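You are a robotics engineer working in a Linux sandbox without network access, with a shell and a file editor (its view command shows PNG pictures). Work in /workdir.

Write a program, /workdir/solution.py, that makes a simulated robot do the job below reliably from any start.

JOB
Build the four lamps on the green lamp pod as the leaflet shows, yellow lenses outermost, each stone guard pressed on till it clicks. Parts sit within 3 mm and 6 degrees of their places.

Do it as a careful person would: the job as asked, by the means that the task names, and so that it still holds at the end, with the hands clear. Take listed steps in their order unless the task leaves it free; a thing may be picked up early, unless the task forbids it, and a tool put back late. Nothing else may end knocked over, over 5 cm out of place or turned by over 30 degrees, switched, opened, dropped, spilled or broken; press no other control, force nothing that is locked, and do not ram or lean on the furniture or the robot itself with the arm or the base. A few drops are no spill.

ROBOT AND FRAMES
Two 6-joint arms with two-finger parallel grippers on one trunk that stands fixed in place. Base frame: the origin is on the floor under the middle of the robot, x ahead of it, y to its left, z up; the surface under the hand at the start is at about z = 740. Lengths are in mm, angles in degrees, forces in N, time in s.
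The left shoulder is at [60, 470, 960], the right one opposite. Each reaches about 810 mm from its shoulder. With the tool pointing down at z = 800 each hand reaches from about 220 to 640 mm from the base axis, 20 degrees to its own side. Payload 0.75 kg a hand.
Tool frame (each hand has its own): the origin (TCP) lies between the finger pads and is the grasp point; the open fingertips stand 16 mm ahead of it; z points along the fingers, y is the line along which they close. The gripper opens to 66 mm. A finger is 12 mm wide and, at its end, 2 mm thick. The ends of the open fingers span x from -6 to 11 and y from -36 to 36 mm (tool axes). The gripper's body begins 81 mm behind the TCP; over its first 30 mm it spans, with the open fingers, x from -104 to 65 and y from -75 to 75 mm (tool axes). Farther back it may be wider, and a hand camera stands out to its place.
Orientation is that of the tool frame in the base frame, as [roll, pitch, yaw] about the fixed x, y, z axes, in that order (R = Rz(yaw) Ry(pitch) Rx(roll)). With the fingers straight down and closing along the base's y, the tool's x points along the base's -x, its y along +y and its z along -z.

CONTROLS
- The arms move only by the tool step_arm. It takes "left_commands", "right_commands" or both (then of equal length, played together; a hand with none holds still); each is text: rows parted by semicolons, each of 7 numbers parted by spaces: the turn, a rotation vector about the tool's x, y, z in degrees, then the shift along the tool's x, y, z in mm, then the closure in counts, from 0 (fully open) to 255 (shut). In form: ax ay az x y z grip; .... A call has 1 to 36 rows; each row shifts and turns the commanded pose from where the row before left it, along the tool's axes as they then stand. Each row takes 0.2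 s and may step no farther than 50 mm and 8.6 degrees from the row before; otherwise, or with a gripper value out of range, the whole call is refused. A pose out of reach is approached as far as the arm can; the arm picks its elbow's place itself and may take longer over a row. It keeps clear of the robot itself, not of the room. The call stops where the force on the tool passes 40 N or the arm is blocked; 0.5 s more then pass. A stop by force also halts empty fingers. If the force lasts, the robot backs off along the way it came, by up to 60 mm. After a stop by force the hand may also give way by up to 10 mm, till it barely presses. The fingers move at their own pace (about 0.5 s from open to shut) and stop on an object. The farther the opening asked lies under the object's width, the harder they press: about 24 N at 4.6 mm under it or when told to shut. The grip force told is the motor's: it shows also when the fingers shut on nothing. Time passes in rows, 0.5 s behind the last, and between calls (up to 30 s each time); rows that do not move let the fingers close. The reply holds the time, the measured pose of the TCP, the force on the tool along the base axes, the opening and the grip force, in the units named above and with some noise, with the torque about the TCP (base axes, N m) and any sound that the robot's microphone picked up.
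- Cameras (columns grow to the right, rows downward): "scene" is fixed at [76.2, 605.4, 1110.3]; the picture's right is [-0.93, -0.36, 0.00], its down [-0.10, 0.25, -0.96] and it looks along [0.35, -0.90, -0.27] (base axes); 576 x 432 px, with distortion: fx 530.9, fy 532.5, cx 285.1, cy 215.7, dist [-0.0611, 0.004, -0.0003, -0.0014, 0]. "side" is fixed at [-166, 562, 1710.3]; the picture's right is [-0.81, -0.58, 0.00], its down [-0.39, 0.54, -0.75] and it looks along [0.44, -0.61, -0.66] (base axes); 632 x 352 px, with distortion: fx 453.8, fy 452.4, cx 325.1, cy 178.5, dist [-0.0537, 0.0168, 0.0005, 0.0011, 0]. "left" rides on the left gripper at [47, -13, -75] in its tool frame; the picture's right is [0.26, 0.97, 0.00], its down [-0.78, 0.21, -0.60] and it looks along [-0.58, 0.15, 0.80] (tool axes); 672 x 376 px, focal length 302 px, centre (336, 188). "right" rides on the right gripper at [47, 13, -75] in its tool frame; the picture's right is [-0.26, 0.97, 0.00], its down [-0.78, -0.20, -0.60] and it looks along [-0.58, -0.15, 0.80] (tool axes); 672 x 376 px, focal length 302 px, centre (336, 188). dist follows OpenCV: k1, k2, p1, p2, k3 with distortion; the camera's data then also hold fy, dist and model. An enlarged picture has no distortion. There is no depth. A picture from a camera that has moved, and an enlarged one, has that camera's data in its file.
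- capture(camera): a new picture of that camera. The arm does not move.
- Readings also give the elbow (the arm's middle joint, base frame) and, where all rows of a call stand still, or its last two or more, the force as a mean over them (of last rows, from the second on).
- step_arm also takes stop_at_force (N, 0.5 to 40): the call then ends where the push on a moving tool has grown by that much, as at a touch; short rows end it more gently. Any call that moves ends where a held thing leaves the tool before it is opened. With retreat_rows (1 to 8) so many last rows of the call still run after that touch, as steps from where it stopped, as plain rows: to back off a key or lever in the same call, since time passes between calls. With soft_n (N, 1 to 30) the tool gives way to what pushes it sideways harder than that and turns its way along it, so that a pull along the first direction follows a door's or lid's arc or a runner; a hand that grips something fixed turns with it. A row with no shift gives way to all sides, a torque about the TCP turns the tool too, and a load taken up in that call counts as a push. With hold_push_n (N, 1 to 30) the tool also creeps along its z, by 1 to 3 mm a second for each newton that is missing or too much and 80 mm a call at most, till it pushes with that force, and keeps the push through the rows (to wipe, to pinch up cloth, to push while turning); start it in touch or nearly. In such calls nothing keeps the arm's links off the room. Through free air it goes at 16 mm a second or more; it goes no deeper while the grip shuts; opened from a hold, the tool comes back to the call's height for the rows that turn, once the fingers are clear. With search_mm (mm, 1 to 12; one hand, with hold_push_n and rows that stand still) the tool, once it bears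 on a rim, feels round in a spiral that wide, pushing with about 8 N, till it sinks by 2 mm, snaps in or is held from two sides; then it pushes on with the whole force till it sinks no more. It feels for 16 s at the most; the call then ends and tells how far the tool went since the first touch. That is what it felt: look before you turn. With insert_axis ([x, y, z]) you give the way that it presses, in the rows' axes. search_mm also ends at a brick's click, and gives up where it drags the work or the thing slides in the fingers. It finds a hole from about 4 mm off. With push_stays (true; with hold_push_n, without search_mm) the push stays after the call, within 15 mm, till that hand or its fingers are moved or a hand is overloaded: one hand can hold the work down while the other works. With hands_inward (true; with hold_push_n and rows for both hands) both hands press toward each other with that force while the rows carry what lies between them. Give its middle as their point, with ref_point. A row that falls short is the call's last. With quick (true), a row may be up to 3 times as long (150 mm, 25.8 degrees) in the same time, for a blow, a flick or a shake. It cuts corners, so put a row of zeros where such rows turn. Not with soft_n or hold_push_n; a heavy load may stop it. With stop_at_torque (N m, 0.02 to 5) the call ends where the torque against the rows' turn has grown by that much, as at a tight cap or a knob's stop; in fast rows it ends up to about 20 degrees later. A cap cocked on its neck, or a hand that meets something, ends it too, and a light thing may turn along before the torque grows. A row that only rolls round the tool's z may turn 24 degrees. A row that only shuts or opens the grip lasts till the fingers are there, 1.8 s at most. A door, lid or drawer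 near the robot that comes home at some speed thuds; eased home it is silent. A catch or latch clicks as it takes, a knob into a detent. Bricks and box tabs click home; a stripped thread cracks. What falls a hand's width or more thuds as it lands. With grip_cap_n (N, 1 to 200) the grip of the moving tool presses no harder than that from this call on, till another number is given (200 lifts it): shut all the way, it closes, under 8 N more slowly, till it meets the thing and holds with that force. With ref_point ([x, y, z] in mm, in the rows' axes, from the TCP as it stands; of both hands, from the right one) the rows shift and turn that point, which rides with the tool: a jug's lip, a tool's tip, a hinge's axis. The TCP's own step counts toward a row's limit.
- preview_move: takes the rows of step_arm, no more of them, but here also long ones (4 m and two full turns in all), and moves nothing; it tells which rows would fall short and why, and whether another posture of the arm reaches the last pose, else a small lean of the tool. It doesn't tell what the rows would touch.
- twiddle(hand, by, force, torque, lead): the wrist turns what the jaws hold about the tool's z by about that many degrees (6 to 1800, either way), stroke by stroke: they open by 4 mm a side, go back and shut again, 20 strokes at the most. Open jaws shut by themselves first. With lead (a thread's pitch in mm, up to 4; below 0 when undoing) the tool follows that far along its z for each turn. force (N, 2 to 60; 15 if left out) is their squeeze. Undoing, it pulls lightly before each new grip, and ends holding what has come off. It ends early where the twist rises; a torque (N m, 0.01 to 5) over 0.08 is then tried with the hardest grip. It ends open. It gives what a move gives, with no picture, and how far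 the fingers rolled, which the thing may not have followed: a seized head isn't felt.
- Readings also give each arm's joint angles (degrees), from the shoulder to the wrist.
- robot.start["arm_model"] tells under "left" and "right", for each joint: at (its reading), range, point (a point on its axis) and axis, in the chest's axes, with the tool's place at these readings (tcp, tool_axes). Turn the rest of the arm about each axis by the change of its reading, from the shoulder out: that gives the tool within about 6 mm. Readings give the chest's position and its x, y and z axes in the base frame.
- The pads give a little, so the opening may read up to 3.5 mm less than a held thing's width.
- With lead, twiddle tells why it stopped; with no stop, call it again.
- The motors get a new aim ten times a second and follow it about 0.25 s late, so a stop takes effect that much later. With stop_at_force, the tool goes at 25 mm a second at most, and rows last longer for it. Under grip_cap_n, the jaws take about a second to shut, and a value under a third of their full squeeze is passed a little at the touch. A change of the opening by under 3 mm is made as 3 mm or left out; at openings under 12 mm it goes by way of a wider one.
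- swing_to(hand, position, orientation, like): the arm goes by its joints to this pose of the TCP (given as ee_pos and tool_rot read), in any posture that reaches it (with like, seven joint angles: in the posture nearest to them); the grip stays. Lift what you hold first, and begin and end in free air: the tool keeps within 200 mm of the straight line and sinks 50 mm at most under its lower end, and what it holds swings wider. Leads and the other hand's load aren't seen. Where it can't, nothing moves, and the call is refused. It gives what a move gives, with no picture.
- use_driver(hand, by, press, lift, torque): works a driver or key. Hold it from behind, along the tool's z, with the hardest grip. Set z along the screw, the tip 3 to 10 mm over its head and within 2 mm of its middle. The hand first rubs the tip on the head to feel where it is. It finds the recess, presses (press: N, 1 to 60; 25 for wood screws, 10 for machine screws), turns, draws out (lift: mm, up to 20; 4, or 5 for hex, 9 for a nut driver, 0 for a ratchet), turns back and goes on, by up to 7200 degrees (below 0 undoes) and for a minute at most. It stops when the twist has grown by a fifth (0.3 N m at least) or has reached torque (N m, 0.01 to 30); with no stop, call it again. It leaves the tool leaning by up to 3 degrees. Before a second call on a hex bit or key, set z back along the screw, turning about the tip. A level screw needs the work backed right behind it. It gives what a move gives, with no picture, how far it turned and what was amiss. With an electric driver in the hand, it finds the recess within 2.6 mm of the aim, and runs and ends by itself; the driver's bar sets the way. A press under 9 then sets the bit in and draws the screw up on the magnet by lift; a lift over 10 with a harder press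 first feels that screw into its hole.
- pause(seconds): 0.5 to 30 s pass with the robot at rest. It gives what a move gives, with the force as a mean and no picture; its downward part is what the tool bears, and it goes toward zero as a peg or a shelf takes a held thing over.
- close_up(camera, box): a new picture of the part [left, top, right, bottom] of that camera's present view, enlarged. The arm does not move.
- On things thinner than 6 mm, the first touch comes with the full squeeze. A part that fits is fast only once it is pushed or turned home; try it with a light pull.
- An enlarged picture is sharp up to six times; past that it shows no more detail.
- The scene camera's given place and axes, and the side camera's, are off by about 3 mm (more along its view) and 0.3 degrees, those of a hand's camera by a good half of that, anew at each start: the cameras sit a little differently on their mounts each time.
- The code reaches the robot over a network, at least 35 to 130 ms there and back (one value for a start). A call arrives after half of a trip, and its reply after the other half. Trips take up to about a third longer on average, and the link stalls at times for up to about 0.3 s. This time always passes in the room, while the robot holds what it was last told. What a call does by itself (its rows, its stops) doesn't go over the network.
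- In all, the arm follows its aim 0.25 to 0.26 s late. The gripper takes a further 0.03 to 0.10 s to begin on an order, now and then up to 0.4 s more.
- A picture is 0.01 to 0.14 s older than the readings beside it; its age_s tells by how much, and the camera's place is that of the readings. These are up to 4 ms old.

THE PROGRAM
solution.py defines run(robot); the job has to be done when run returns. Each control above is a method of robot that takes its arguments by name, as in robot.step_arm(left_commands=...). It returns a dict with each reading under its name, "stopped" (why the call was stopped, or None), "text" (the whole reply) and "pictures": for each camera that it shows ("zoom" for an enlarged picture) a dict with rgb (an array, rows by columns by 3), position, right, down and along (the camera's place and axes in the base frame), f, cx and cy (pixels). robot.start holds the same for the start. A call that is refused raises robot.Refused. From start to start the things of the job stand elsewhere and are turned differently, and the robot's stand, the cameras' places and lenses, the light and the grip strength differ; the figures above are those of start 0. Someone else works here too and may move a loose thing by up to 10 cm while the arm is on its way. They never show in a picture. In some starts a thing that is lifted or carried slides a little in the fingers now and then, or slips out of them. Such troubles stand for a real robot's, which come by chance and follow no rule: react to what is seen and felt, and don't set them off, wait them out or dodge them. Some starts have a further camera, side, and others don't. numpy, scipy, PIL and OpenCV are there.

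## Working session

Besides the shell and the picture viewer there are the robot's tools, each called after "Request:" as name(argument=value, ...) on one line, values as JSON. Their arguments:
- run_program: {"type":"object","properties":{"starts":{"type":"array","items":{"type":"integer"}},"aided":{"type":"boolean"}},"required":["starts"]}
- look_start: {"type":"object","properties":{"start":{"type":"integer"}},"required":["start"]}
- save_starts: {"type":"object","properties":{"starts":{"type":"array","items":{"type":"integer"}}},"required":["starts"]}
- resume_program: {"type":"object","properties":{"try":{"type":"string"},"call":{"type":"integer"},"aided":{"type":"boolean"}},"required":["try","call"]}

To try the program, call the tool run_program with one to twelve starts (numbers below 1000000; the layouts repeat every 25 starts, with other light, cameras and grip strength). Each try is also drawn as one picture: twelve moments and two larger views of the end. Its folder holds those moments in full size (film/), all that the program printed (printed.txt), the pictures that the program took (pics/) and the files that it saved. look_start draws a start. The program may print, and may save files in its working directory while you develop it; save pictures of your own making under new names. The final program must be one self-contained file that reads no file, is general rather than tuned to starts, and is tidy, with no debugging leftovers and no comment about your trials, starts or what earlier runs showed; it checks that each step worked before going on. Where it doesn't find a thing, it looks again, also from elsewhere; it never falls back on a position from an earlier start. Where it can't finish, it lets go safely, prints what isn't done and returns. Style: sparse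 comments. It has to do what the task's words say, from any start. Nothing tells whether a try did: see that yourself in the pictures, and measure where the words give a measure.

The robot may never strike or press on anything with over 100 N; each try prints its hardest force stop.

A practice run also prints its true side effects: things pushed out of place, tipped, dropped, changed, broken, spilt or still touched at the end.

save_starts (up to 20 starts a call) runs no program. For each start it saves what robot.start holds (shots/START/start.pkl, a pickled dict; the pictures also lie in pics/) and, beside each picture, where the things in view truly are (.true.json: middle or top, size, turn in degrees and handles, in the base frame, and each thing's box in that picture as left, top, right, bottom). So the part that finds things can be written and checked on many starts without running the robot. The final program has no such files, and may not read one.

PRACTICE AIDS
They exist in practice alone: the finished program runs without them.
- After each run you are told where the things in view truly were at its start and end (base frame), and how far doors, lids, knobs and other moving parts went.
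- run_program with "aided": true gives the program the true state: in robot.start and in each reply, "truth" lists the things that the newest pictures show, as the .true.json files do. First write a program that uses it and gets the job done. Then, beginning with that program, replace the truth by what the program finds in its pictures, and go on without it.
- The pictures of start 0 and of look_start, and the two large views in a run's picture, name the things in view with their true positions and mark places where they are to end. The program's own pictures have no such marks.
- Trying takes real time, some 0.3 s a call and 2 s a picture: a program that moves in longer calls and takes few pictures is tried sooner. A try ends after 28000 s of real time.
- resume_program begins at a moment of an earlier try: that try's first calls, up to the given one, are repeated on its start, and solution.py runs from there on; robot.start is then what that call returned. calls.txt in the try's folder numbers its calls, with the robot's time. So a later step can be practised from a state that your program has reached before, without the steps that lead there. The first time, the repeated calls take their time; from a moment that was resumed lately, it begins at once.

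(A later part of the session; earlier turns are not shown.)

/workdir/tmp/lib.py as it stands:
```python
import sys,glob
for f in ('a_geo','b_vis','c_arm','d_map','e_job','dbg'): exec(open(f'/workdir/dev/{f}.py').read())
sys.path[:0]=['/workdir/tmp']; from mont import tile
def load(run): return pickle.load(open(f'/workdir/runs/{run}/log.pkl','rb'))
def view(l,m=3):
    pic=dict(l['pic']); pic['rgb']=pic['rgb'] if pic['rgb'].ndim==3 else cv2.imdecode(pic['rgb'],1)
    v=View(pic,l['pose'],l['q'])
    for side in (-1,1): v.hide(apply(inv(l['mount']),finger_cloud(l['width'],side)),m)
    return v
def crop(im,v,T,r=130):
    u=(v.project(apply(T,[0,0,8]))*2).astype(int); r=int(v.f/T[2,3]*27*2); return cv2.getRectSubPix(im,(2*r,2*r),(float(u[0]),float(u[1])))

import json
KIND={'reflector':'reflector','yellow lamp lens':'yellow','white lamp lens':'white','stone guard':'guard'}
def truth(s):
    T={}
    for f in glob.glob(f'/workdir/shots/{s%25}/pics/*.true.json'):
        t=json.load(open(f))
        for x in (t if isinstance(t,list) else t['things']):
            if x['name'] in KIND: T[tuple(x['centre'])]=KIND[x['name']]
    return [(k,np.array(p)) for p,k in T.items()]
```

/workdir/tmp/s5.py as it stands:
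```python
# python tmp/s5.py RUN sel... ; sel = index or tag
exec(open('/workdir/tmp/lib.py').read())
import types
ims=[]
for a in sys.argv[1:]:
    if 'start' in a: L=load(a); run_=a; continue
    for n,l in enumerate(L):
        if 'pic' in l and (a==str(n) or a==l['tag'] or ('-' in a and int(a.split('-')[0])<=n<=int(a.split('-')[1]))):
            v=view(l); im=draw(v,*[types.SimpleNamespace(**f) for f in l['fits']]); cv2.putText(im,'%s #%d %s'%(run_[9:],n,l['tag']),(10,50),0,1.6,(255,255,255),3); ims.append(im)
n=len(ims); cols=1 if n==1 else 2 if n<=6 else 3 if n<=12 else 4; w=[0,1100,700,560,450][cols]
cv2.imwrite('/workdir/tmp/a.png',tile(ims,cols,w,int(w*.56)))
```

Request:
run_program(starts=[0,1,3,7,12,16,18,11])

```text
start 0: the program ran to its end; ended at 689 s after 372 calls; force stops 0; side effects: lp lens1 is still touched; picture: runs/024_start0/film.png
truly, at the start (base frame, mm): reflector middle [334.0, -108.0, 746.0], turned -87.0 degrees; yellow lamp lens middle [446.0, -280.0, 746.0], turned 95.0 degrees; reflector middle [566.0, 116.0, 746.0], turned -74.0 degrees; white lamp lens middle [520.0, 15.0, 746.0], turned -176.0 degrees; reflector middle [414.0, -141.0, 746.0], turned -99.0 degrees; white lamp lens middle [410.0, -74.0, 746.0], turned 150.0 degrees; reflector middle [312.0, -298.0, 746.0], turned 133.0 degrees; yellow lamp lens middle [281.0, -38.0, 746.0], turned 173.0 degrees; stone guard middle [328.0, -222.0, 750.0], turned -170.0 degrees; stone guard middle [544.0, -373.0, 750.0], turned 180.0 degrees; stone guard middle [374.0, -447.0, 750.0], turned 115.0 degrees; stone guard middle [292.0, -161.0, 750.0], turned -180.0 degrees; red terminal middle [417.0, 145.0, 767.0], turned -90.0 degrees; black terminal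 middle [463.0, 145.0, 767.0], turned -90.0 degrees; terminal board middle [462.0, 145.0, 746.0], turned -90.0 degrees; cell link middle [509.0, 145.0, 766.0], turned -90.0 degrees
truly, at the end (base frame, mm): reflector middle [514.0, -78.0, 766.0], turned -99.0 degrees; yellow lamp lens middle [514.0, -78.0, 772.0], turned 109.0 degrees; reflector middle [517.0, -240.0, 766.0], turned -110.0 degrees; white lamp lens middle [503.0, -145.0, 837.0], turned -177.0 degrees; reflector middle [515.0, -132.0, 766.0], turned -98.0 degrees; white lamp lens middle [497.0, -148.0, 773.0], turned 160.0 degrees; reflector middle [516.0, -186.0, 766.0], turned 137.0 degrees; yellow lamp lens middle [281.0, -38.0, 746.0], turned 173.0 degrees; stone guard middle [328.0, -222.0, 750.0], turned -170.0 degrees; stone guard middle [544.0, -373.0, 750.0], turned 180.0 degrees; stone guard middle [374.0, -447.0, 750.0], turned 115.0 degrees; stone guard middle [292.0, -161.0, 750.0], turned -180.0 degrees; lamp pod middle [516.0, -159.0, 755.0], turned -89.0 degrees; green cell middle [405.0, 407.0, 759.0], turned -90.0 degrees; cell strap middle [325.0, 340.0, 749.0], turned -90.0 degrees; green cell middle [405.0, 361.0, 759.0], turned -90.0 degrees
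Upset: the reflector is not where it was
Upset: the right arm stopped: stopped in row 4 (right hand): the held thing left the tool; the commanded pose is now the measured one
Upset: lamp 3 is not where it was
Upset: lamp 3 is not where it was
Upset: lamp 3 is not where it was
Upset: lamp 3 is not where it was
Not done: gave up

start 1: the program ran to its end; ended at 331 s after 214 calls; force stops 0; side effects: none; picture: runs/024_start1/film.png
truly, at the start (base frame, mm): reflector middle [457.0, 48.0, 746.0], turned 140.0 degrees; yellow lamp lens middle [240.0, 20.0, 746.0], turned 155.0 degrees; reflector middle [413.0, -17.0, 746.0], turned 20.0 degrees; white lamp lens middle [354.0, -473.0, 746.0], turned 163.0 degrees; reflector middle [344.0, 1.0, 746.0], turned -83.0 degrees; white lamp lens middle [214.0, -244.0, 746.0], turned 48.0 degrees; reflector middle [260.0, 93.0, 746.0], turned -140.0 degrees; yellow lamp lens middle [256.0, -72.0, 746.0], turned -59.0 degrees; stone guard middle [487.0, -457.0, 750.0], turned -55.0 degrees; stone guard middle [380.0, -85.0, 750.0], turned 14.0 degrees; stone guard middle [279.0, -269.0, 750.0], turned -177.0 degrees; stone guard middle [316.0, -188.0, 750.0], turned 173.0 degrees; red terminal middle [367.0, 145.0, 767.0], turned -90.0 degrees; black terminal middle [413.0, 145.0, 767.0], turned -90.0 degrees; cell link middle [459.0, 145.0, 766.0], turned -90.0 degrees; terminal board middle [412.0, 145.0, 746.0], turned -90.0 degrees
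truly, at the end (base frame, mm): reflector middle [467.0, -236.0, 766.0], turned 117.0 degrees; yellow lamp lens middle [240.0, 20.0, 746.0], turned 155.0 degrees; reflector middle [466.0, -74.0, 766.0], turned 12.0 degrees; white lamp lens middle [354.0, -473.0, 746.0], turned 163.0 degrees; reflector middle [466.0, -128.0, 766.0], turned -102.0 degrees; white lamp lens middle [214.0, -244.0, 746.0], turned 48.0 degrees; reflector middle [467.0, -182.0, 766.0], turned 155.0 degrees; yellow lamp lens middle [256.0, -72.0, 746.0], turned -59.0 degrees; stone guard middle [487.0, -457.0, 750.0], turned -55.0 degrees; stone guard middle [380.0, -85.0, 750.0], turned 14.0 degrees; stone guard middle [279.0, -269.0, 750.0], turned -177.0 degrees; stone guard middle [316.0, -188.0, 750.0], turned 173.0 degrees; green cell middle [355.0, 453.0, 759.0], turned -90.0 degrees; green cell middle [355.0, 407.0, 759.0], turned -90.0 degrees; green cell middle [355.0, 361.0, 759.0], turned -90.0 degrees; cell strap middle [275.0, 340.0, 749.0], turned -90.0 degrees
Upset: the lamp pod was not found
Upset: the lamp pod was not found
Upset: the lamp pod was not found
Upset: the lamp pod was not found
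Upset: the lamp pod was not found
Not done: gave up

start 3: the program ran to its end; ended at 773 s after 429 calls; force stops 0; side effects: none; picture: runs/024_start3/film.png
truly, at the start (base frame, mm): reflector middle [314.0, 70.0, 746.0], turned -163.0 degrees; yellow lamp lens middle [587.0, -459.0, 746.0], turned -166.0 degrees; reflector middle [403.0, 137.0, 746.0], turned -162.0 degrees; white lamp lens middle [377.0, -159.0, 746.0], turned -11.0 degrees; reflector middle [462.0, 9.0, 746.0], turned -87.0 degrees; white lamp lens middle [472.0, 77.0, 746.0], turned -112.0 degrees; reflector middle [473.0, -106.0, 746.0], turned -87.0 degrees; yellow lamp lens middle [473.0, -170.0, 746.0], turned -152.0 degrees; stone guard middle [403.0, -60.0, 750.0], turned -123.0 degrees; stone guard middle [602.0, -371.0, 750.0], turned -74.0 degrees; stone guard middle [402.0, -257.0, 750.0], turned -23.0 degrees; stone guard middle [397.0, -425.0, 750.0], turned -169.0 degrees; red terminal middle [467.0, 145.0, 767.0], turned -90.0 degrees; lamp pod middle [565.0, -160.0, 755.0], turned -90.0 degrees; black terminal middle [513.0, 145.0, 767.0], turned -90.0 degrees; green cell middle [455.0, 227.0, 759.0], turned -90.0 degrees
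truly, at the end (base frame, mm): reflector middle [571.0, -174.0, 766.0], turned 163.0 degrees; yellow lamp lens middle [572.0, -67.0, 772.0], turned -133.0 degrees; reflector middle [571.0, -228.0, 766.0], turned 128.0 degrees; white lamp lens middle [571.0, -121.0, 772.0], turned -16.0 degrees; reflector middle [572.0, -67.0, 766.0], turned -96.0 degrees; white lamp lens middle [571.0, -174.0, 772.0], turned -123.0 degrees; reflector middle [572.0, -121.0, 766.0], turned -93.0 degrees; yellow lamp lens middle [571.0, -228.0, 772.0], turned -155.0 degrees; stone guard middle [572.0, -67.0, 771.0], turned -135.0 degrees; stone guard middle [571.0, -229.0, 771.0], turned -38.0 degrees; stone guard middle [571.0, -121.0, 771.0], turned -17.0 degrees; stone guard middle [571.0, -175.0, 771.0], turned -145.0 degrees; cell strap middle [375.0, 340.0, 749.0], turned -90.0 degrees; green cell middle [455.0, 407.0, 759.0], turned -90.0 degrees; green cell middle [455.0, 361.0, 759.0], turned -90.0 degrees; cell board middle [455.0, 340.0, 746.0], turned -90.0 degrees
Upset: the white lens has turned in the fingers

start 7: the program ran to its end; ended at 924 s after 483 calls; force stops 0; side effects: lp lens0 is still touched; picture: runs/024_start7/film.png
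truly, at the start (base frame, mm): reflector middle [467.0, 64.0, 746.0], turned 76.0 degrees; yellow lamp lens middle [601.0, 65.0, 746.0], turned 61.0 degrees; reflector middle [371.0, 15.0, 746.0], turned -152.0 degrees; white lamp lens middle [325.0, -76.0, 746.0], turned 23.0 degrees; reflector middle [377.0, 131.0, 746.0], turned 20.0 degrees; white lamp lens middle [565.0, -352.0, 746.0], turned 148.0 degrees; reflector middle [460.0, -42.0, 746.0], turned -148.0 degrees; yellow lamp lens middle [388.0, -181.0, 746.0], turned -126.0 degrees; stone guard middle [435.0, -429.0, 750.0], turned 49.0 degrees; stone guard middle [474.0, -211.0, 750.0], turned 161.0 degrees; stone guard middle [531.0, -3.0, 750.0], turned -162.0 degrees; stone guard middle [426.0, -280.0, 750.0], turned 83.0 degrees; red terminal middle [467.0, 145.0, 767.0], turned -90.0 degrees; black terminal middle [513.0, 145.0, 767.0], turned -90.0 degrees; green cell middle [455.0, 227.0, 759.0], turned -90.0 degrees; terminal board middle [512.0, 145.0, 746.0], turned -90.0 degrees
truly, at the end (base frame, mm): reflector middle [567.0, -179.0, 766.0], turned 52.0 degrees; yellow lamp lens middle [565.0, -322.0, 767.0], turned -18.0 degrees; reflector middle [569.0, -125.0, 766.0], turned -175.0 degrees; white lamp lens middle [567.0, -179.0, 772.0], turned -5.0 degrees; reflector middle [566.0, -233.0, 766.0], turned -11.0 degrees; white lamp lens middle [569.0, -126.0, 772.0], turned 169.0 degrees; reflector middle [570.0, -71.0, 766.0], turned -157.0 degrees; yellow lamp lens middle [570.0, -71.0, 772.0], turned -130.0 degrees; stone guard middle [435.0, -429.0, 750.0], turned 49.0 degrees; stone guard middle [474.0, -211.0, 750.0], turned 161.0 degrees; stone guard middle [531.0, -3.0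, 750.0], turned -162.0 degrees; stone guard middle [426.0, -280.0, 750.0], turned 83.0 degrees; lamp pod middle [568.0, -152.0, 755.0], turned -91.0 degrees; leaflet middle [726.0, -200.0, 873.0], turned -88.0 degrees; cell strap middle [375.0, 340.0, 749.0], turned -90.0 degrees; green cell middle [455.0, 453.0, 759.0], turned -90.0 degrees
Upset: the white lens has turned in the fingers
Upset: the grip on the white lens missed
Upset: the hand did not reach its place
Upset: the yellow lens lay askew
Upset: the yellow lens lay askew
Upset: the yellow lens lay askew
Upset: the yellow lens does not sit right in the fingers
Not done: gave up

start 12: the program ran to its end; ended at 841 s after 448 calls; force stops 0; side effects: none; picture: runs/024_start12/film.png
truly, at the start (base frame, mm): reflector middle [434.0, 77.0, 746.0], turned -42.0 degrees; yellow lamp lens middle [650.0, -336.0, 746.0], turned -93.0 degrees; reflector middle [468.0, -116.0, 746.0], turned 29.0 degrees; white lamp lens middle [577.0, -239.0, 746.0], turned -38.0 degrees; reflector middle [473.0, -249.0, 746.0], turned 37.0 degrees; white lamp lens middle [467.0, -59.0, 746.0], turned -4.0 degrees; reflector middle [520.0, -178.0, 746.0], turned 51.0 degrees; yellow lamp lens middle [604.0, 41.0, 746.0], turned 4.0 degrees; stone guard middle [583.0, -87.0, 750.0], turned 153.0 degrees; stone guard middle [397.0, -221.0, 750.0], turned -100.0 degrees; stone guard middle [469.0, -365.0, 750.0], turned -58.0 degrees; stone guard middle [561.0, -351.0, 750.0], turned 143.0 degrees; lamp pod middle [665.0, -160.0, 755.0], turned -90.0 degrees; red terminal middle [567.0, 145.0, 767.0], turned -90.0 degrees
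truly, at the end (base frame, mm): reflector middle [663.0, -66.0, 766.0], turned -93.0 degrees; yellow lamp lens middle [663.0, -66.0, 772.0], turned -76.0 degrees; reflector middle [663.0, -174.0, 766.0], turned 9.0 degrees; white lamp lens middle [663.0, -174.0, 772.0], turned -46.0 degrees; reflector middle [664.0, -227.0, 766.0], turned 29.0 degrees; white lamp lens middle [663.0, -120.0, 772.0], turned -19.0 degrees; reflector middle [663.0, -120.0, 766.0], turned 8.0 degrees; yellow lamp lens middle [664.0, -228.0, 772.0], turned -70.0 degrees; stone guard middle [663.0, -66.0, 771.0], turned 148.0 degrees; stone guard middle [664.0, -228.0, 771.0], turned -116.0 degrees; stone guard middle [664.0, -174.0, 771.0], turned -48.0 degrees; stone guard middle [663.0, -120.0, 771.0], turned 166.0 degrees; cell strap middle [475.0, 340.0, 749.0], turned -90.0 degrees; green cell middle [555.0, 453.0, 759.0], turned -90.0 degrees; green cell middle [555.0, 407.0, 759.0], turned -90.0 degrees; green cell middle [555.0, 361.0, 759.0], turned -90.0 degrees
Upset: lamp 4 is not where it was
Upset: the stone guard is not where it was

start 16: the program ran to its end; ended at 338 s after 219 calls; force stops 0; side effects: none; picture: runs/024_start16/film.png
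truly, at the start (base frame, mm): reflector middle [305.0, 36.0, 746.0], turned 150.0 degrees; yellow lamp lens middle [478.0, -10.0, 746.0], turned -13.0 degrees; reflector middle [196.0, -74.0, 746.0], turned -114.0 degrees; white lamp lens middle [364.0, -34.0, 746.0], turned 106.0 degrees; reflector middle [226.0, 43.0, 746.0], turned 58.0 degrees; white lamp lens middle [229.0, -167.0, 746.0], turned -126.0 degrees; reflector middle [302.0, -67.0, 746.0], turned -173.0 degrees; yellow lamp lens middle [461.0, 63.0, 746.0], turned 117.0 degrees; stone guard middle [393.0, -504.0, 750.0], turned -87.0 degrees; stone guard middle [374.0, -228.0, 750.0], turned -73.0 degrees; stone guard middle [500.0, -331.0, 750.0], turned -64.0 degrees; stone guard middle [307.0, -349.0, 750.0], turned -56.0 degrees; red terminal middle [367.0, 145.0, 767.0], turned -90.0 degrees; black terminal middle [413.0, 145.0, 767.0], turned -90.0 degrees; cell link middle [459.0, 145.0, 766.0], turned -90.0 degrees; terminal board middle [412.0, 145.0, 746.0], turned -90.0 degrees
truly, at the end (base frame, mm): reflector middle [467.0, -130.0, 766.0], turned 126.0 degrees; yellow lamp lens middle [478.0, -10.0, 746.0], turned -13.0 degrees; reflector middle [466.0, -238.0, 766.0], turned -96.0 degrees; white lamp lens middle [364.0, -34.0, 746.0], turned 106.0 degrees; reflector middle [466.0, -184.0, 766.0], turned -38.0 degrees; white lamp lens middle [229.0, -167.0, 746.0], turned -126.0 degrees; reflector middle [467.0, -76.0, 766.0], turned 178.0 degrees; yellow lamp lens middle [461.0, 63.0, 746.0], turned 117.0 degrees; stone guard middle [393.0, -504.0, 750.0], turned -87.0 degrees; stone guard middle [374.0, -228.0, 750.0], turned -73.0 degrees; stone guard middle [500.0, -331.0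, 750.0], turned -64.0 degrees; stone guard middle [307.0, -349.0, 750.0], turned -56.0 degrees; green cell middle [355.0, 407.0, 759.0], turned -90.0 degrees; green cell middle [355.0, 361.0, 759.0], turned -90.0 degrees; cell strap middle [275.0, 340.0, 749.0], turned -90.0 degrees; cell board middle [355.0, 340.0, 746.0], turned -90.0 degrees
Upset: the lamp pod was not found
Upset: the lamp pod was not found
Upset: the lamp pod was not found
Upset: the lamp pod was not found
Upset: the lamp pod was not found
Not done: gave up

start 18: the program ran to its end; ended at 553 s after 336 calls; force stops 0; side effects: none; picture: runs/024_start18/film.png
truly, at the start (base frame, mm): reflector middle [329.0, -4.0, 746.0], turned -179.0 degrees; yellow lamp lens middle [506.0, -453.0, 746.0], turned 34.0 degrees; reflector middle [305.0, -205.0, 746.0], turned 122.0 degrees; white lamp lens middle [387.0, -244.0, 746.0], turned -80.0 degrees; reflector middle [219.0, 47.0, 746.0], turned -20.0 degrees; white lamp lens middle [359.0, -138.0, 746.0], turned 88.0 degrees; reflector middle [543.0, -97.0, 746.0], turned -90.0 degrees; yellow lamp lens middle [276.0, -116.0, 746.0], turned -87.0 degrees; stone guard middle [312.0, -267.0, 750.0], turned 92.0 degrees; stone guard middle [389.0, -318.0, 750.0], turned 89.0 degrees; stone guard middle [311.0, -330.0, 750.0], turned -166.0 degrees; stone guard middle [270.0, -450.0, 750.0], turned 87.0 degrees; red terminal middle [367.0, 95.0, 767.0], turned -90.0 degrees; black terminal middle [413.0, 95.0, 767.0], turned -90.0 degrees; terminal board middle [412.0, 95.0, 746.0], turned -90.0 degrees; cell link middle [459.0, 95.0, 766.0], turned -90.0 degrees
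truly, at the end (base frame, mm): reflector middle [474.0, -115.0, 766.0], turned 169.0 degrees; yellow lamp lens middle [474.0, -115.0, 772.0], turned 104.0 degrees; reflector middle [475.0, -169.0, 766.0], turned 111.0 degrees; white lamp lens middle [475.0, -222.0, 772.0], turned -83.0 degrees; reflector middle [476.0, -277.0, 766.0], turned -8.0 degrees; white lamp lens middle [474.0, -169.0, 772.0], turned 78.0 degrees; reflector middle [475.0, -223.0, 766.0], turned -99.0 degrees; yellow lamp lens middle [476.0, -277.0, 772.0], turned -120.0 degrees; stone guard middle [474.0, -115.0, 771.0], turned 169.0 degrees; stone guard middle [474.0, -169.0, 771.0], turned 103.0 degrees; stone guard middle [475.0, -223.0, 771.0], turned -141.0 degrees; stone guard middle [475.0, -277.0, 771.0], turned 104.0 degrees; cell link middle [357.0, 485.0, 766.0], turned -90.0 degrees; green cell middle [355.0, 403.0, 759.0], turned -90.0 degrees; green cell middle [355.0, 357.0, 759.0], turned -90.0 degrees; green cell middle [355.0, 311.0, 759.0], turned -90.0 degrees

start 11: the program ran to its end; ended at 666 s after 380 calls; force stops 0; side effects: none; picture: runs/024_start11/film.png
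truly, at the start (base frame, mm): reflector middle [315.0, -47.0, 746.0], turned -107.0 degrees; yellow lamp lens middle [387.0, 76.0, 746.0], turned 106.0 degrees; reflector middle [485.0, -262.0, 746.0], turned -158.0 degrees; white lamp lens middle [343.0, -255.0, 746.0], turned 85.0 degrees; reflector middle [582.0, 80.0, 746.0], turned -103.0 degrees; white lamp lens middle [412.0, -197.0, 746.0], turned -18.0 degrees; reflector middle [333.0, -104.0, 746.0], turned -116.0 degrees; yellow lamp lens middle [363.0, 12.0, 746.0], turned 114.0 degrees; stone guard middle [320.0, -373.0, 750.0], turned -42.0 degrees; stone guard middle [461.0, -96.0, 750.0], turned -5.0 degrees; stone guard middle [437.0, -22.0, 750.0], turned 63.0 degrees; stone guard middle [421.0, -352.0, 750.0], turned 46.0 degrees; red terminal middle [467.0, 145.0, 767.0], turned -90.0 degrees; black terminal middle [513.0, 145.0, 767.0], turned -90.0 degrees; terminal board middle [512.0, 145.0, 746.0], turned -90.0 degrees; green cell middle [455.0, 227.0, 759.0], turned -90.0 degrees
truly, at the end (base frame, mm): reflector middle [568.0, -63.0, 766.0], turned -126.0 degrees; yellow lamp lens middle [575.0, -224.0, 772.0], turned 77.0 degrees; reflector middle [570.0, -116.0, 766.0], turned -150.0 degrees; white lamp lens middle [572.0, -170.0, 772.0], turned 78.0 degrees; reflector middle [575.0, -224.0, 766.0], turned -119.0 degrees; white lamp lens middle [570.0, -116.0, 772.0], turned -26.0 degrees; reflector middle [572.0, -171.0, 766.0], turned -135.0 degrees; yellow lamp lens middle [568.0, -63.0, 772.0], turned 98.0 degrees; stone guard middle [575.0, -224.0, 771.0], turned -32.0 degrees; stone guard middle [573.0, -170.0, 771.0], turned -18.0 degrees; stone guard middle [568.0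, -62.0, 771.0], turned 55.0 degrees; stone guard middle [570.0, -116.0, 771.0], turned 64.0 degrees; cell strap middle [375.0, 340.0, 749.0], turned -90.0 degrees; green cell middle [455.0, 453.0, 759.0], turned -90.0 degrees; cell link middle [457.0, 535.0, 766.0], turned -90.0 degrees; cell board middle [455.0, 340.0, 746.0], turned -90.0 degrees
```

```bash
cd /workdir; python tmp/sum.py 024; grep -h "travel miss" runs/024*/log.txt
```

```text
== 024_start0 11 puts, last PUT white 2 snaps 0 pod moved [0, 1, 1] END call 372 t 445 relays 5 left
    reflector 3 : UPSET the reflector is not where it was call 29
    white 2 : !! call 204 ['place'] {'stopped': 'stopped in row 4 (right hand): the held thing left the tool; the commanded pose is now the measured one', 'stopped in row 4 (right hand)': 'the held thing left the t
    white 2 : UPSET the right arm stopped: stopped in row 4 (right hand): the held thing left the tool; the commanded pose is now the measured one call 204
    white 2 : state missing
    white 2 : again #73 aim_at reflector [ 528.1 -125.2  760. ] tilt 0.0 cov 0.08 0.10
    white 2 : UPSET lamp 3 is not where it was call 254
    white 2 : state missing
    white 2 : held moved [  2.1   0.2  -2.3  -0.  -21.1  -0. ]
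    white 2 : again #88 aim_at reflector [ 526.9 -123.2  760. ] tilt 0.0 cov 0.50 0.10
    white 2 : UPSET lamp 3 is not where it was call 294
    white 2 : state missing
    white 2 : held moved [  2.    0.2  -2.3  -0.1 -20.4  -0. ]
    white 2 : again #102 aim_at reflector [ 526.9 -121.6  760. ] tilt 0.0 cov 0.40 0.11
    white 2 : UPSET lamp 3 is not where it was call 332
    white 2 : state missing
    white 2 : again #117 aim_at reflector [ 527.7 -123.8  760. ] tilt 0.0 cov 0.36 0.16
    white 2 : UPSET lamp 3 is not where it was call 372
    white 2 : UPSET gave up call 372
   PRINTED here it was
Upset: the right arm stopped: stopped in row 4 (right hand): the held thing left the tool; the commanded pose is now the measured one
Upset: lamp 3 is not where it was
Upset: lamp 3 is not where it was
Upset: lamp 3 is not where it was
Upset: lamp 3 is not where it was
Not done: gave up

== 024_start1 4 puts, last PUT reflector 0 snaps 0 pod moved [2, 4, 0] END call 214 t 238 relays 0 
    reflector 0 : UPSET the lamp pod was not found call 138
    reflector 0 : UPSET the lamp pod was not found call 157
    reflector 0 : UPSET the lamp pod was not found call 176
    reflector 0 : UPSET the lamp pod was not found call 195
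    reflector 0 : UPSET the lamp pod was not found call 214
    reflector 0 : UPSET gave up call 214
   PRINTED Upset: the lamp pod was not found
Upset: the lamp pod was not found
Upset: the lamp pod was not found
Upset: the lamp pod was not found
Upset: the lamp pod was not found
Not done: gave up

== 024_start3 13 puts, last PUT guard 0 snaps 4 pod moved [6, 8, -1] END call 429 t 696 relays 3 left
    white 2 : held moved [  1.8   0.3  -2.1   0.  -20.2   0. ]
    white 2 : UPSET the white lens has turned in the fingers call 187
    white 2 : state missing
    yellow 0 : held moved [  2.4   0.2  -3.1  -0.1 -21.1  -0. ]
== 024_start7 13 puts, last PUT yellow 0 snaps 0 pod moved [3, 8, -1] END call 483 t 676 relays 5 left
    white 1 : held moved [  2.2   0.1  -2.8  -0.  -20.5  -0. ]
    white 1 : UPSET the white lens has turned in the fingers call 181
    white 1 : state missing
    white 1 : UPSET the grip on the white lens missed call 217
    white 1 : state missing
    yellow 0 : UPSET the hand did not reach its place call 282
    yellow 0 : held moved [  0.7   0.1  -2.5  -0.  -19.3  -0. ]
    yellow 0 : state askew
    yellow 0 : state askew
    yellow 0 : UPSET the yellow lens lay askew call 355
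    yellow 0 : held moved [-2.3 -0.2 -3.1 -0.8 13.6  0.1]
    yellow 0 : state missing
    yellow 0 : held moved [  2.4   0.2  -2.8  -0.  -19.5  -0. ]
    yellow 0 : state askew
    yellow 0 : state askew
    yellow 0 : UPSET the yellow lens lay askew call 417
    yellow 0 : held moved [-1.2 -0.2 -1.7 -0.8 13.8  0.1]
    yellow 0 : state missing
    yellow 0 : held moved [  3.9   0.1  -3.    0.  -21.3   0. ]
    yellow 0 : state askew
    yellow 0 : state askew
    yellow 0 : UPSET the yellow lens lay askew call 480
    yellow 0 : UPSET the yellow lens does not sit right in the fingers call 483
    yellow 0 : UPSET gave up call 483
   PRINTED et: the white lens has turned in the fingers
Upset: the grip on the white lens missed
Upset: the hand did not reach its place
Upset: the yellow lens lay askew
Upset: the yellow lens lay askew
Upset: the yellow lens lay askew
Upset: the yellow lens does not sit right in the fingers
Not done: gave up

== 024_start11 12 puts, last PUT guard 0 snaps 4 pod moved [6, 14, 2] END call 380 t 626 relays 1 left
    white 1 : held moved [  2.3   0.1  -3.4  -0.1 -20.1  -0. ]
== 024_start12 14 puts, last PUT guard 0 snaps 4 pod moved [-1, 12, 0] END call 448 t 742 relays 2 left
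    guard 3 : again #63 aim_at yellow [663.4 -70.2 766.5] tilt 0.0 cov 1.00 0.22
    guard 3 : UPSET lamp 4 is not where it was call 264
    guard 3 : state missing
    guard 2 : UPSET the stone guard is not where it was call 324
== 024_start16 4 puts, last PUT reflector 0 snaps 0 pod moved [1, 3, 0] END call 219 t 248 relays 0 
    reflector 0 : held moved [ 0.9  0.1  3.3 -0.   1.5 -0. ]
    reflector 0 : UPSET the lamp pod was not found call 143
    reflector 0 : UPSET the lamp pod was not found call 162
    reflector 0 : UPSET the lamp pod was not found call 181
    reflector 0 : UPSET the lamp pod was not found call 200
    reflector 0 : UPSET the lamp pod was not found call 219
    reflector 0 : UPSET gave up call 219
   PRINTED Upset: the lamp pod was not found
Upset: the lamp pod was not found
Upset: the lamp pod was not found
Upset: the lamp pod was not found
Upset: the lamp pod was not found
Not done: gave up

== 024_start18 12 puts, last PUT guard 0 snaps 4 pod moved [8, 12, 0] END call 336 t 530 relays 0 
    yellow 0 : held moved [ 0.2  0.3 -1.  -0.1 -7.  -0. ]
travel miss [-0.1  0.1 -0.7] [1.  0.8 2.5] [3.1 3.1 7.7] glides [2 1 2 2 1 1 1 1 2 1 1 1 1 1 1 1 1]
travel miss [-0.6  0.5  0.1] [1.  0.8 2. ] [2.4 2.3 4.9] glides [2 1 1 1]
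travel miss [ 0.2 -0.1 -1.5] [1.4 1.2 3.5] [ 4.8  5.  12. ] glides [1 1 2 2 1 1 1 3 2 2 1 1 2 1 1 1 2 1]
travel miss [ 0.5 -0.3 -1.2] [1.4 1.4 3.3] [4.4 4.3 9. ] glides [4 2 1 3 1 1 1 2 1 1 2 1 1 1 3 1 3 2 2 1]
travel miss [-1.  -0.5  0.2] [1.  0.8 2. ] [3.1 1.8 4. ] glides [2 1 2 1]
travel miss [-0.3 -0.3 -0.5] [1.3 0.8 1.7] [4.4 1.7 4.5] glides [1 2 1 1 1 1 1 2 2 2 2 1 1 1 2 1]
travel miss [-0.2  0.2 -1.2] [1.4 1.  3.1] [4.4 3.2 9.9] glides [2 1 1 1 1 1 1 2 1 2 2 1 1 1 1 1 3 2 2 1 1 1]
travel miss [-0.1 -0.7 -0.5] [1.2 1.1 2.7] [ 3.8  3.5 11.9] glides [2 1 1 1 2 1 1 1 2 1 2 1 1 1 1 1 1 1 1 1 1 1 1]
```

```bash
cd /workdir && for s in 0 3 7 11; do grep -B7 "held moved.* -[12][0-9]\.[0-9] " runs/024_start$s/log.txt | grep "pick right\|grasped\|see_held\|held moved" | cut -c1-150; done; echo; grep -h "pick right \(white\|yellow\)" -A2 runs/024_start{12,18,11,3}/log.txt | grep -v "#\|^--" | paste - - | cut -c1-150
```

```text
   grasped 34.30 [-1.5  0.  -0.9  0.1  0.4 -0. ] sag [-0.1 -1.1 -0.6  0.3  0.  -0.1]
   #87 see_held white [ 506.5 -130.1  811.4] tilt 11.8 cov 0.81 0.79
   held moved [ 0.2  0.  -0.8 -0.   0.2 -0. ]
   #88 see_held white [ 497.5 -135.3  828.1] tilt 32.3 cov 0.62 0.78
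   held moved [  2.1   0.2  -2.3  -0.  -21.1  -0. ]
   grasped 33.90 [-1.   0.   0.1  0.3 -0.1  0.4] sag [-0.1 -1.3 -0.3  0.1 -0.3 -0.2]
   #101 see_held white [ 506.2 -130.4  809.5] tilt 11.9 cov 0.88 0.79
   held moved [ 0.2  0.  -0.9 -0.   0.  -0. ]
   #102 see_held white [ 496.6 -134.8  830. ] tilt 32.1 cov 0.63 0.79
   held moved [  2.    0.2  -2.3  -0.1 -20.4  -0. ]
  pick right white [ 372.9 -152.5  738.1] turn 0 lean 4
   grasped 33.80 [-3.3  0.  -1.3  0.2  0.3  0.2] sag [ 0.1 -0.7 -0.8 -0.  -0.   0.2]
   #49 see_held white [ 563.5 -130.6  804.1] tilt 31.7 cov 0.70 0.79
   held moved [  1.8   0.3  -2.1   0.  -20.2   0. ]
  pick right yellow [ 470.3 -162.7  738.4] turn 0 lean 4
   grasped 33.80 [-2.7  0.  -1.2  0.1  0.8  0.1] sag [-0.  -0.8 -0.8  0.1 -0.1  0.2]
   #73 see_held yellow [ 565.8 -233.3  806.5] tilt 33.1 cov 0.60 0.81
   held moved [  2.4   0.2  -3.1  -0.1 -21.1  -0. ]
  pick right white [318.6 -67.6 738. ] turn 0 lean 4
   grasped 33.90 [-1.   0.  -0.   0.3  0.4  0.3] sag [ 0.  -1.3 -0.5  0.   0.1  0. ]
   #43 see_held white [ 566.  -171.9  808.3] tilt 32.2 cov 0.55 0.76
   held moved [  2.2   0.1  -2.8  -0.  -20.5  -0. ]
   #92 see_held yellow [478.3 -70.  766.5] tilt 0.7 cov 0.80 0.80
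   held moved [-0.4  0.1  0.5  0.4 -0.2  0. ]
  pick right yellow [481.2 -68.1 740. ] turn 0 lean 4
   grasped 34.20 [-2.3  0.  -1.  -0.1  0.5  0. ] sag [ 0.1 -1.4 -0.2 -0.1 -0.3  0.2]
   #94 see_held yellow [ 566.3 -226.1  805. ] tilt 31.2 cov 0.62 0.81
   held moved [  0.7   0.1  -2.5  -0.  -19.3  -0. ]
  pick right yellow [ 560.  -306.6  738.8] turn 0 lean 4
   grasped 33.90 [-4.1  0.  -2.1  0.2  0.8  0.1] sag [-0.1 -1.7  0.4 -0.3 -0.5  0. ]
   #110 see_held yellow [ 563.4 -224.8  804.3] tilt 31.5 cov 0.61 0.82
   held moved [  2.4   0.2  -2.8  -0.  -19.5  -0. ]
  pick right yellow [ 556.  -303.3  740.1] turn 0 lean 4
   grasped 33.90 [-2.3  0.   0.6  0.2  0.4  0.1] sag [ 0.  -1.4 -0.  -0.2 -0.2  0.1]
   #127 see_held yellow [ 564.3 -225.   805.8] tilt 32.8 cov 0.54 0.78
   held moved [  3.9   0.1  -3.    0.  -21.3   0. ]
  pick right white [ 336.4 -255.1  739.3] turn 0 lean 4
   grasped 34.10 [-3.5  0.  -1.   0.2  0.7 -0.3] sag [ 0.2 -0.6 -0.3 -0.  -0.5  0.5]
   #56 see_held white [ 560.1 -186.   804. ] tilt 31.3 cov 0.64 0.82
   held moved [  2.3   0.1  -3.4  -0.1 -20.1  -0. ]

  pick right yellow [ 649.9 -329.1  738.3] turn 0 lean 28	   grasped 34.00 [-3.   0.  -1.3 -0.1  0.5  0.2] sag [ 0.1 -1.1 -0.6 -0.2 -0.4  0.4]
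  pick right white [467.2 -53.1 738.6] turn 0 lean 24	   grasped 34.20 [-1.2  0.  -1.5  0.2  0.1  0.3] sag [-0.1 -1.  -0.8  0.4 -0.1 -0.2]
  pick right white [ 577.3 -232.8  738.6] turn 0 lean 16	   grasped 34.20 [-0.7  0.   0.   0.1  0.1  0.2] sag [ 0.  -1.  -0.8 -0.1 -0.1  0.2]
  pick right yellow [440.6 -73.8 740. ] turn 0 lean 8	   grasped 34.20 [-2.8  0.  -1.7  0.1  0.8  0.2] sag [ 0.1 -1.1 -0.8  0.  -0.1  0.1]
  pick right yellow [ 501.7 -440.3  738.4] turn 0 lean 4	   grasped 33.90 [-2.5  0.  -0.5  0.2  0.5 -0.1] sag [ 0.  -1.6  0.2  0.1 -0.2  0.1]
  pick right white [ 348.6 -130.2  738.6] turn 0 lean 4	   grasped 33.90 [-1.8  0.  -0.8  0.3  0.3 -0. ] sag [ 0.2 -1.6  0.2  0.  -0.1  0. ]
  pick right white [ 377.4 -235.4  739.3] turn 0 lean 4	   grasped 34.20 [-4.3  0.  -1.3  0.3  0.7  0. ] sag [ 0.1 -1.7  0.4 -0.1 -0.3  0.4]
  pick right yellow [ 265.9 -110.5  736.5] turn 0 lean -4	   grasped 33.90 [-2.   0.  -1.5  0.1  0.1  0.5] sag [ 0.3 -1.5 -0.  -0.2  0.   0.5]
  pick right yellow [356.4  11.7 738.2] turn 0 lean 4	   grasped 33.80 [-1.5  0.  -1.1 -0.2  0.3  0.2] sag [ 0.1 -1.3 -0.3 -0.1 -0.5  0.3]
  pick right white [ 405.5 -197.2  739.4] turn 0 lean 4	   grasped 33.90 [-1.7  0.   0.3 -0.3  0.3  0.3] sag [ 0.1 -0.9 -0.3 -0.  -0.5  0.2]
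  pick right white [ 336.4 -255.1  739.3] turn 0 lean 4	   grasped 34.10 [-3.5  0.  -1.   0.2  0.7 -0.3] sag [ 0.2 -0.6 -0.3 -0.  -0.5  0.5]
  pick right yellow [380.7  75.4 739.1] turn 0 lean 16	   grasped 34.10 [-0.9  0.  -0.6  0.1  0.1  0.2] sag [ 0.2 -1.1 -0.3 -0.2 -0.9  0.3]
  pick right yellow [ 588.2 -453.   738.5] turn 0 lean 8	   grasped 33.90 [-3.4  0.   0.8  0.1  0.6 -0.3] sag [-0.  -0.8 -0.9  0.  -0.1  0.3]
  pick right white [ 372.9 -152.5  738.1] turn 0 lean 4	   grasped 33.80 [-3.3  0.  -1.3  0.2  0.3  0.2] sag [ 0.1 -0.7 -0.8 -0.  -0.   0.2]
  pick right white [ 487.8 -228.9  738.9] turn 0 lean 4	   grasped 33.90 [ 0.   0.   0.6  0.  -0.3  0.1] sag [-0.  -0.8 -0.6  0.1 -0.3  0. ]
  pick right white [362.4  27.2 740. ] turn 0 lean 4	   grasped 34.10 [-1.9  0.   0.9  0.2  0.6 -0. ] sag [-0.1 -0.9 -0.8  0.1 -0.2  0. ]
  pick right yellow [ 470.3 -162.7  738.4] turn 0 lean 4	   grasped 33.80 [-2.7  0.  -1.2  0.1  0.8  0.1] sag [-0.  -0.8 -0.8  0.1 -0.1  0.2]
```

```bash
cd /workdir && python tmp/s5.py 024_start0 87 88 73 024_start7 94 95 110 024_start3 49 73 024_start1 33 024_start16 33 024_start12 63 024_start0 60
```

```text
(no output)
```

View /workdir/tmp/a.png

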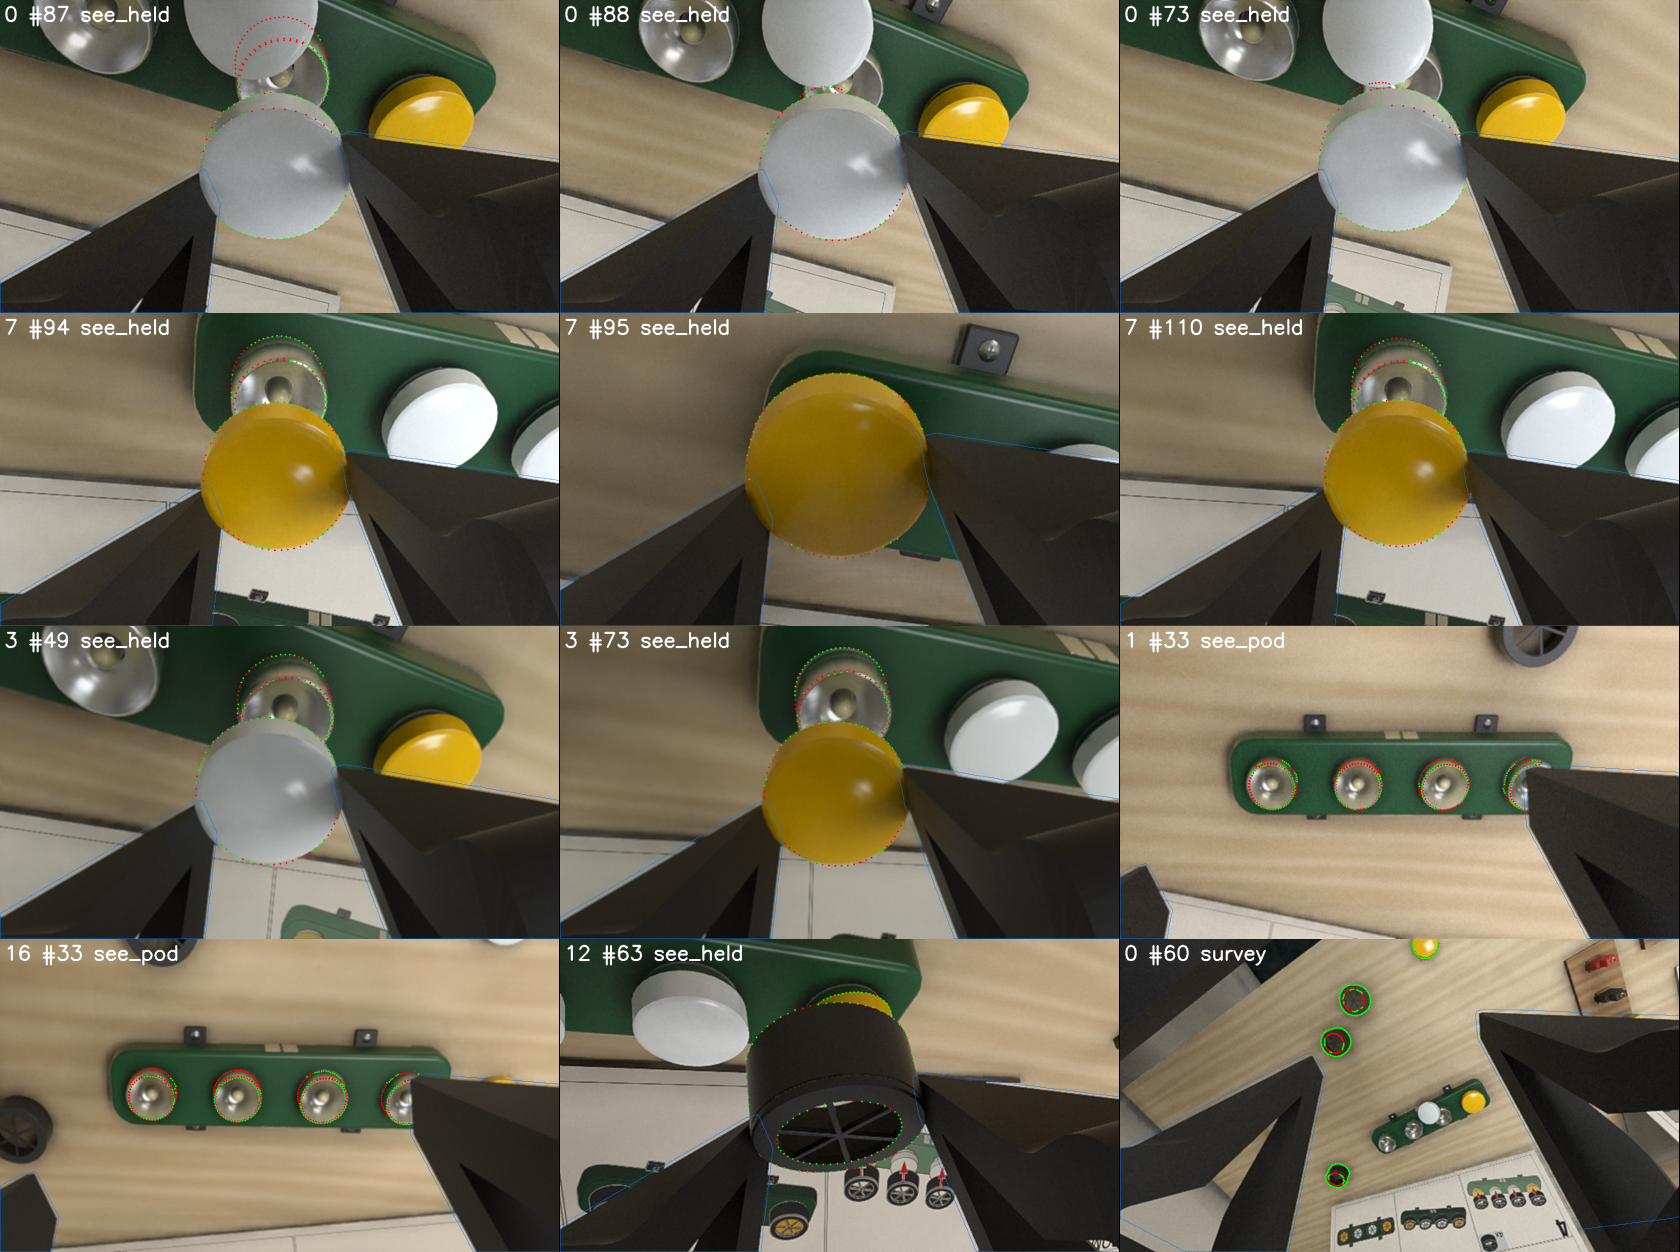

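```bash
cd /workdir && grep -n -B22 -A12 "call 204 " runs/024_start0/log.txt | cut -c1-160; grep -A14 "state seated" runs/024_start1/log.txt | tail -16
```

```text
123-   #53 see_held yellow [504.  -76.5 807.8] tilt 11.4 cov 0.97 0.81
124-   held moved [ 0.1  0.1 -0.7  0.1  0.1 -0. ]
125-   #53 aim_at reflector [504.6 -70.8 760. ] tilt 0.0 cov 0.62 0.67
126-       place [-11.8  -3.2  23.8] [-11.   -1.2   2.4] 34.30 0
127-   #54 see_held yellow [498.  -81.7 784.2] tilt 11.4 cov 0.99 0.81
128-   held moved [-0.1  0.   0.1  0.1  0.3 -0. ]
129-       place [-6.4 -0.3 19.5] [-11.9   0.6   2.5] 34.30 0
130-       place [-3.2 -0.1 15.7] [-12.3   0.    1.9] 34.30 0
131-       place [-0.3 -0.  10.6] [-11.8  -0.4   2.8] 34.30 0
132-       lower [0.6 0.2 7.1] [-8.1 -0.4  6.1] 34.30 0
133-       lower [0.7 0.2 7. ] [-8.7 -0.5  5.9] 34.30 0
134-   #55 inspect yellow [504.5 -71.  765.7] tilt 0.3 cov 1.00 1.00
135-   #55 inspect yellow [505.5 -70.4 764.3] tilt 18.3 cov 0.42 1.00
136-  state seated
137-PUT white 2 call 194 pod [ 506.2 -152.     1.2] t 251
138-  pick right white [399.3 -68.3 739. ] turn 0 lean 4
139-   #56 pick white [400.8 -68.5 740. ] tilt 0.2 cov 1.00 1.00
140-   grasped 33.90 [-1.7  0.  -1.8  0.1  0.3 -0.1] sag [ 0.  -1.4  0.3  0.1 -0.8  0.1]
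141-  place turn 0 [ 505.6 -125.   760. ]
142-   #57 see_held white [ 505.3 -130.7  807. ] tilt 11.8 cov 0.89 0.82
143-   held moved [ 0.4  0.1 -0.7  0.   0.2 -0. ]
144-   #57 aim_at reflector [ 506.  -124.6  759.8] tilt 0.1 cov 0.59 0.67
145:   !! call 204 ['place'] {'stopped': 'stopped in row 4 (right hand): the held thing left the tool; the commanded pose is now the measured one', 'stopped in 
146-UPSET the right arm stopped: stopped in row 4 (right hand): the held thing left the tool; the commanded pose is now the measured one call 204
147-   #58 see_pod [ 506.7 -151.4  759.7] tilt 0.6 cov 0.52 0.93
148- survey g(370,-440) g(319,-218) g(282,-157) y(270,-34) w(508,22) g(537,-366)
149-PUT white 2 call 227 pod [ 506.7 -151.4    1.6] t 287
150-   #68 inspect white [ 504.8 -129.8  766.6] tilt 0.0 cov 0.17 1.00
151-   #68 inspect white [ 506.5 -127.7  764.2] tilt 22.4 cov 0.32 1.00
152-   #68 inspect reflector [ 505.9 -124.8  759.7] tilt 0.1 cov 0.50 1.00
153-  state missing
154-  pick right white [508.3  22.5 738.7] turn 0 lean 28
155-   #69 pick white [509.2  21.7 738.3] tilt 0.3 cov 0.94 1.00
156-   grasped 34.30 [-1.7  0.  -1.4 -0.4  0.2  0.3] sag [-0.1 -1.4 -0.4  0.2 -0.6 -0.1]
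157-  set_down [440.  -12.2 740. ] turn 0
--
  state seated
   #29 see_pod [ 466.8 -158.5  759.7] tilt 0.7 cov 0.43 0.93
   #31 see_pod [ 470.1 -158.2  756.8] tilt 5.9 cov 0.33 1.00
   #33 see_pod [ 469.3 -157.6  758.1] tilt 9.5 cov 0.37 0.91
   #36 see_pod [ 467.  -158.3  758.7] tilt 1.4 cov 0.41 1.00
   #38 see_pod [ 468.4 -155.6  755.3] tilt 4.2 cov 0.43 0.87
   #40 see_pod [ 468.  -156.6  758.2] tilt 1.0 cov 0.48 1.00
UPSET the lamp pod was not found call 138
   #41 see_pod [ 467.1 -158.4  759.4] tilt 0.3 cov 0.41 0.93
   #43 see_pod [ 469.3 -158.3  757. ] tilt 4.4 cov 0.35 1.00
   #45 see_pod [ 469.1 -157.5  758.5] tilt 10.0 cov 0.33 0.91
   #48 see_pod [ 467.  -158.5  758.4] tilt 1.8 cov 0.38 1.00
   #50 see_pod [ 468.1 -155.9  755.9] tilt 3.6 cov 0.43 0.86
   #52 see_pod [ 468.4 -156.4  758. ] tilt 0.8 cov 0.49 1.00
UPSET the lamp pod was not found call 157
```

```bash
cd /workdir && cat > tmp/seat.py <<'EOF'
import sys,glob,re,numpy as np
np.set_printoptions(precision=1,suppress=True,linewidth=200)
R={}
for d in sorted(sum([glob.glob(f'/workdir/runs/{r}_start*') for r in sys.argv[1:]],[])):
    cur=None
    for l in open(d+'/log.txt'):
        if l.startswith('PUT'): kind=l.split()[1]; k=l.split()[2]
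        m=re.match(r'\s+(place|lower) \[(.*?)\]',l)
        if m:
            p=np.array(m.group(2).split(),float)
            if m.group(1)=='place':
                if cur is None or cur['low']: cur=dict(run=d.split('/')[-1],k=k,low=[]); R.setdefault('lens' if kind in('white','yellow') else kind,[]).append(cur)
                cur['entry']=p
            else: cur['low'].append(p)
for kind,L in R.items():
    L=[c for c in L if c['low']]; E=np.array([c['entry'] for c in L]); F=np.array([c['low'][-1] for c in L])
    print(kind,len(L),'entry',E.mean(0),E.std(0),'final',F.mean(0),F.std(0),'max',F.max(0),'steps',np.mean([len(c['low']) for c in L]).round(1))
    for c in L:
        if c['low'][-1][2]>dict(reflector=2,lens=9.8,guard=3.5)[kind]: print('   ',c['run'],c['k'],c['entry'],*c['low'])
EOF
python tmp/seat.py 024; python - <<'EOF'
import json,glob
for f in glob.glob('/workdir/shots/12/pics/*.true.json')[:4]:
    t=json.load(open(f))
    for x in (t if isinstance(t,list) else t['things']):
        if 'pod' in x['name']: print(x)
EOF
```

```text
reflector 32 entry [-0.1  0.1  8.2] [0.6 0.3 0.7] final [0.7 0.2 0.2] [1.  0.4 0.7] max [3.3 1.  2.2] steps 3.9
    024_start3 1 [0.6 0.4 9.1] [0.7 0.5 9.1] [2.1 0.5 8.2] [0.5 0.4 6.5] [-0.1  0.6  4.3] [1.7 0.3 2.8] [1.9 0.3 2.5] [1.9 0.6 2.2]
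lens 23 entry [ 0.5  0.5 12. ] [0.8 0.4 0.9] final [2.2 0.3 7.8] [1.  0.3 1.1] max [5.2 1.1 9.8] steps 2.6
guard 16 entry [ 0.8  0.2 13.3] [0.6 0.3 0.6] final [3.1 0.6 1.5] [0.7 0.3 0.5] max [4.1 1.2 2.5] steps 5.6
{'name': 'lamp pod', 'centre': [665.0, -160.0, 755.0], 'size': [216.0, 70.0, 30.0], 'yaw': -90.0, 'tilt': 0, 'foot_top_z': [740.0, 770.0], 'box': [203, 207, 281, 281]}
{'name': 'lamp pod', 'centre': [665.0, -160.0, 755.0], 'size': [216.0, 70.0, 30.0], 'yaw': -90.0, 'tilt': 0, 'foot_top_z': [740.0, 770.0], 'box': [134, 248, 201, 302]}
{'name': 'lamp pod', 'centre': [665.0, -160.0, 755.0], 'size': [216.0, 70.0, 30.0], 'yaw': -90.0, 'tilt': 0, 'foot_top_z': [740.0, 770.0], 'box': [404, 212, 501, 256]}
{'name': 'lamp pod', 'centre': [665.0, -160.0, 755.0], 'size': [216.0, 70.0, 30.0], 'yaw': -90.0, 'tilt': 0, 'foot_top_z': [740.0, 770.0], 'box': [100, 196, 229, 224]}
```

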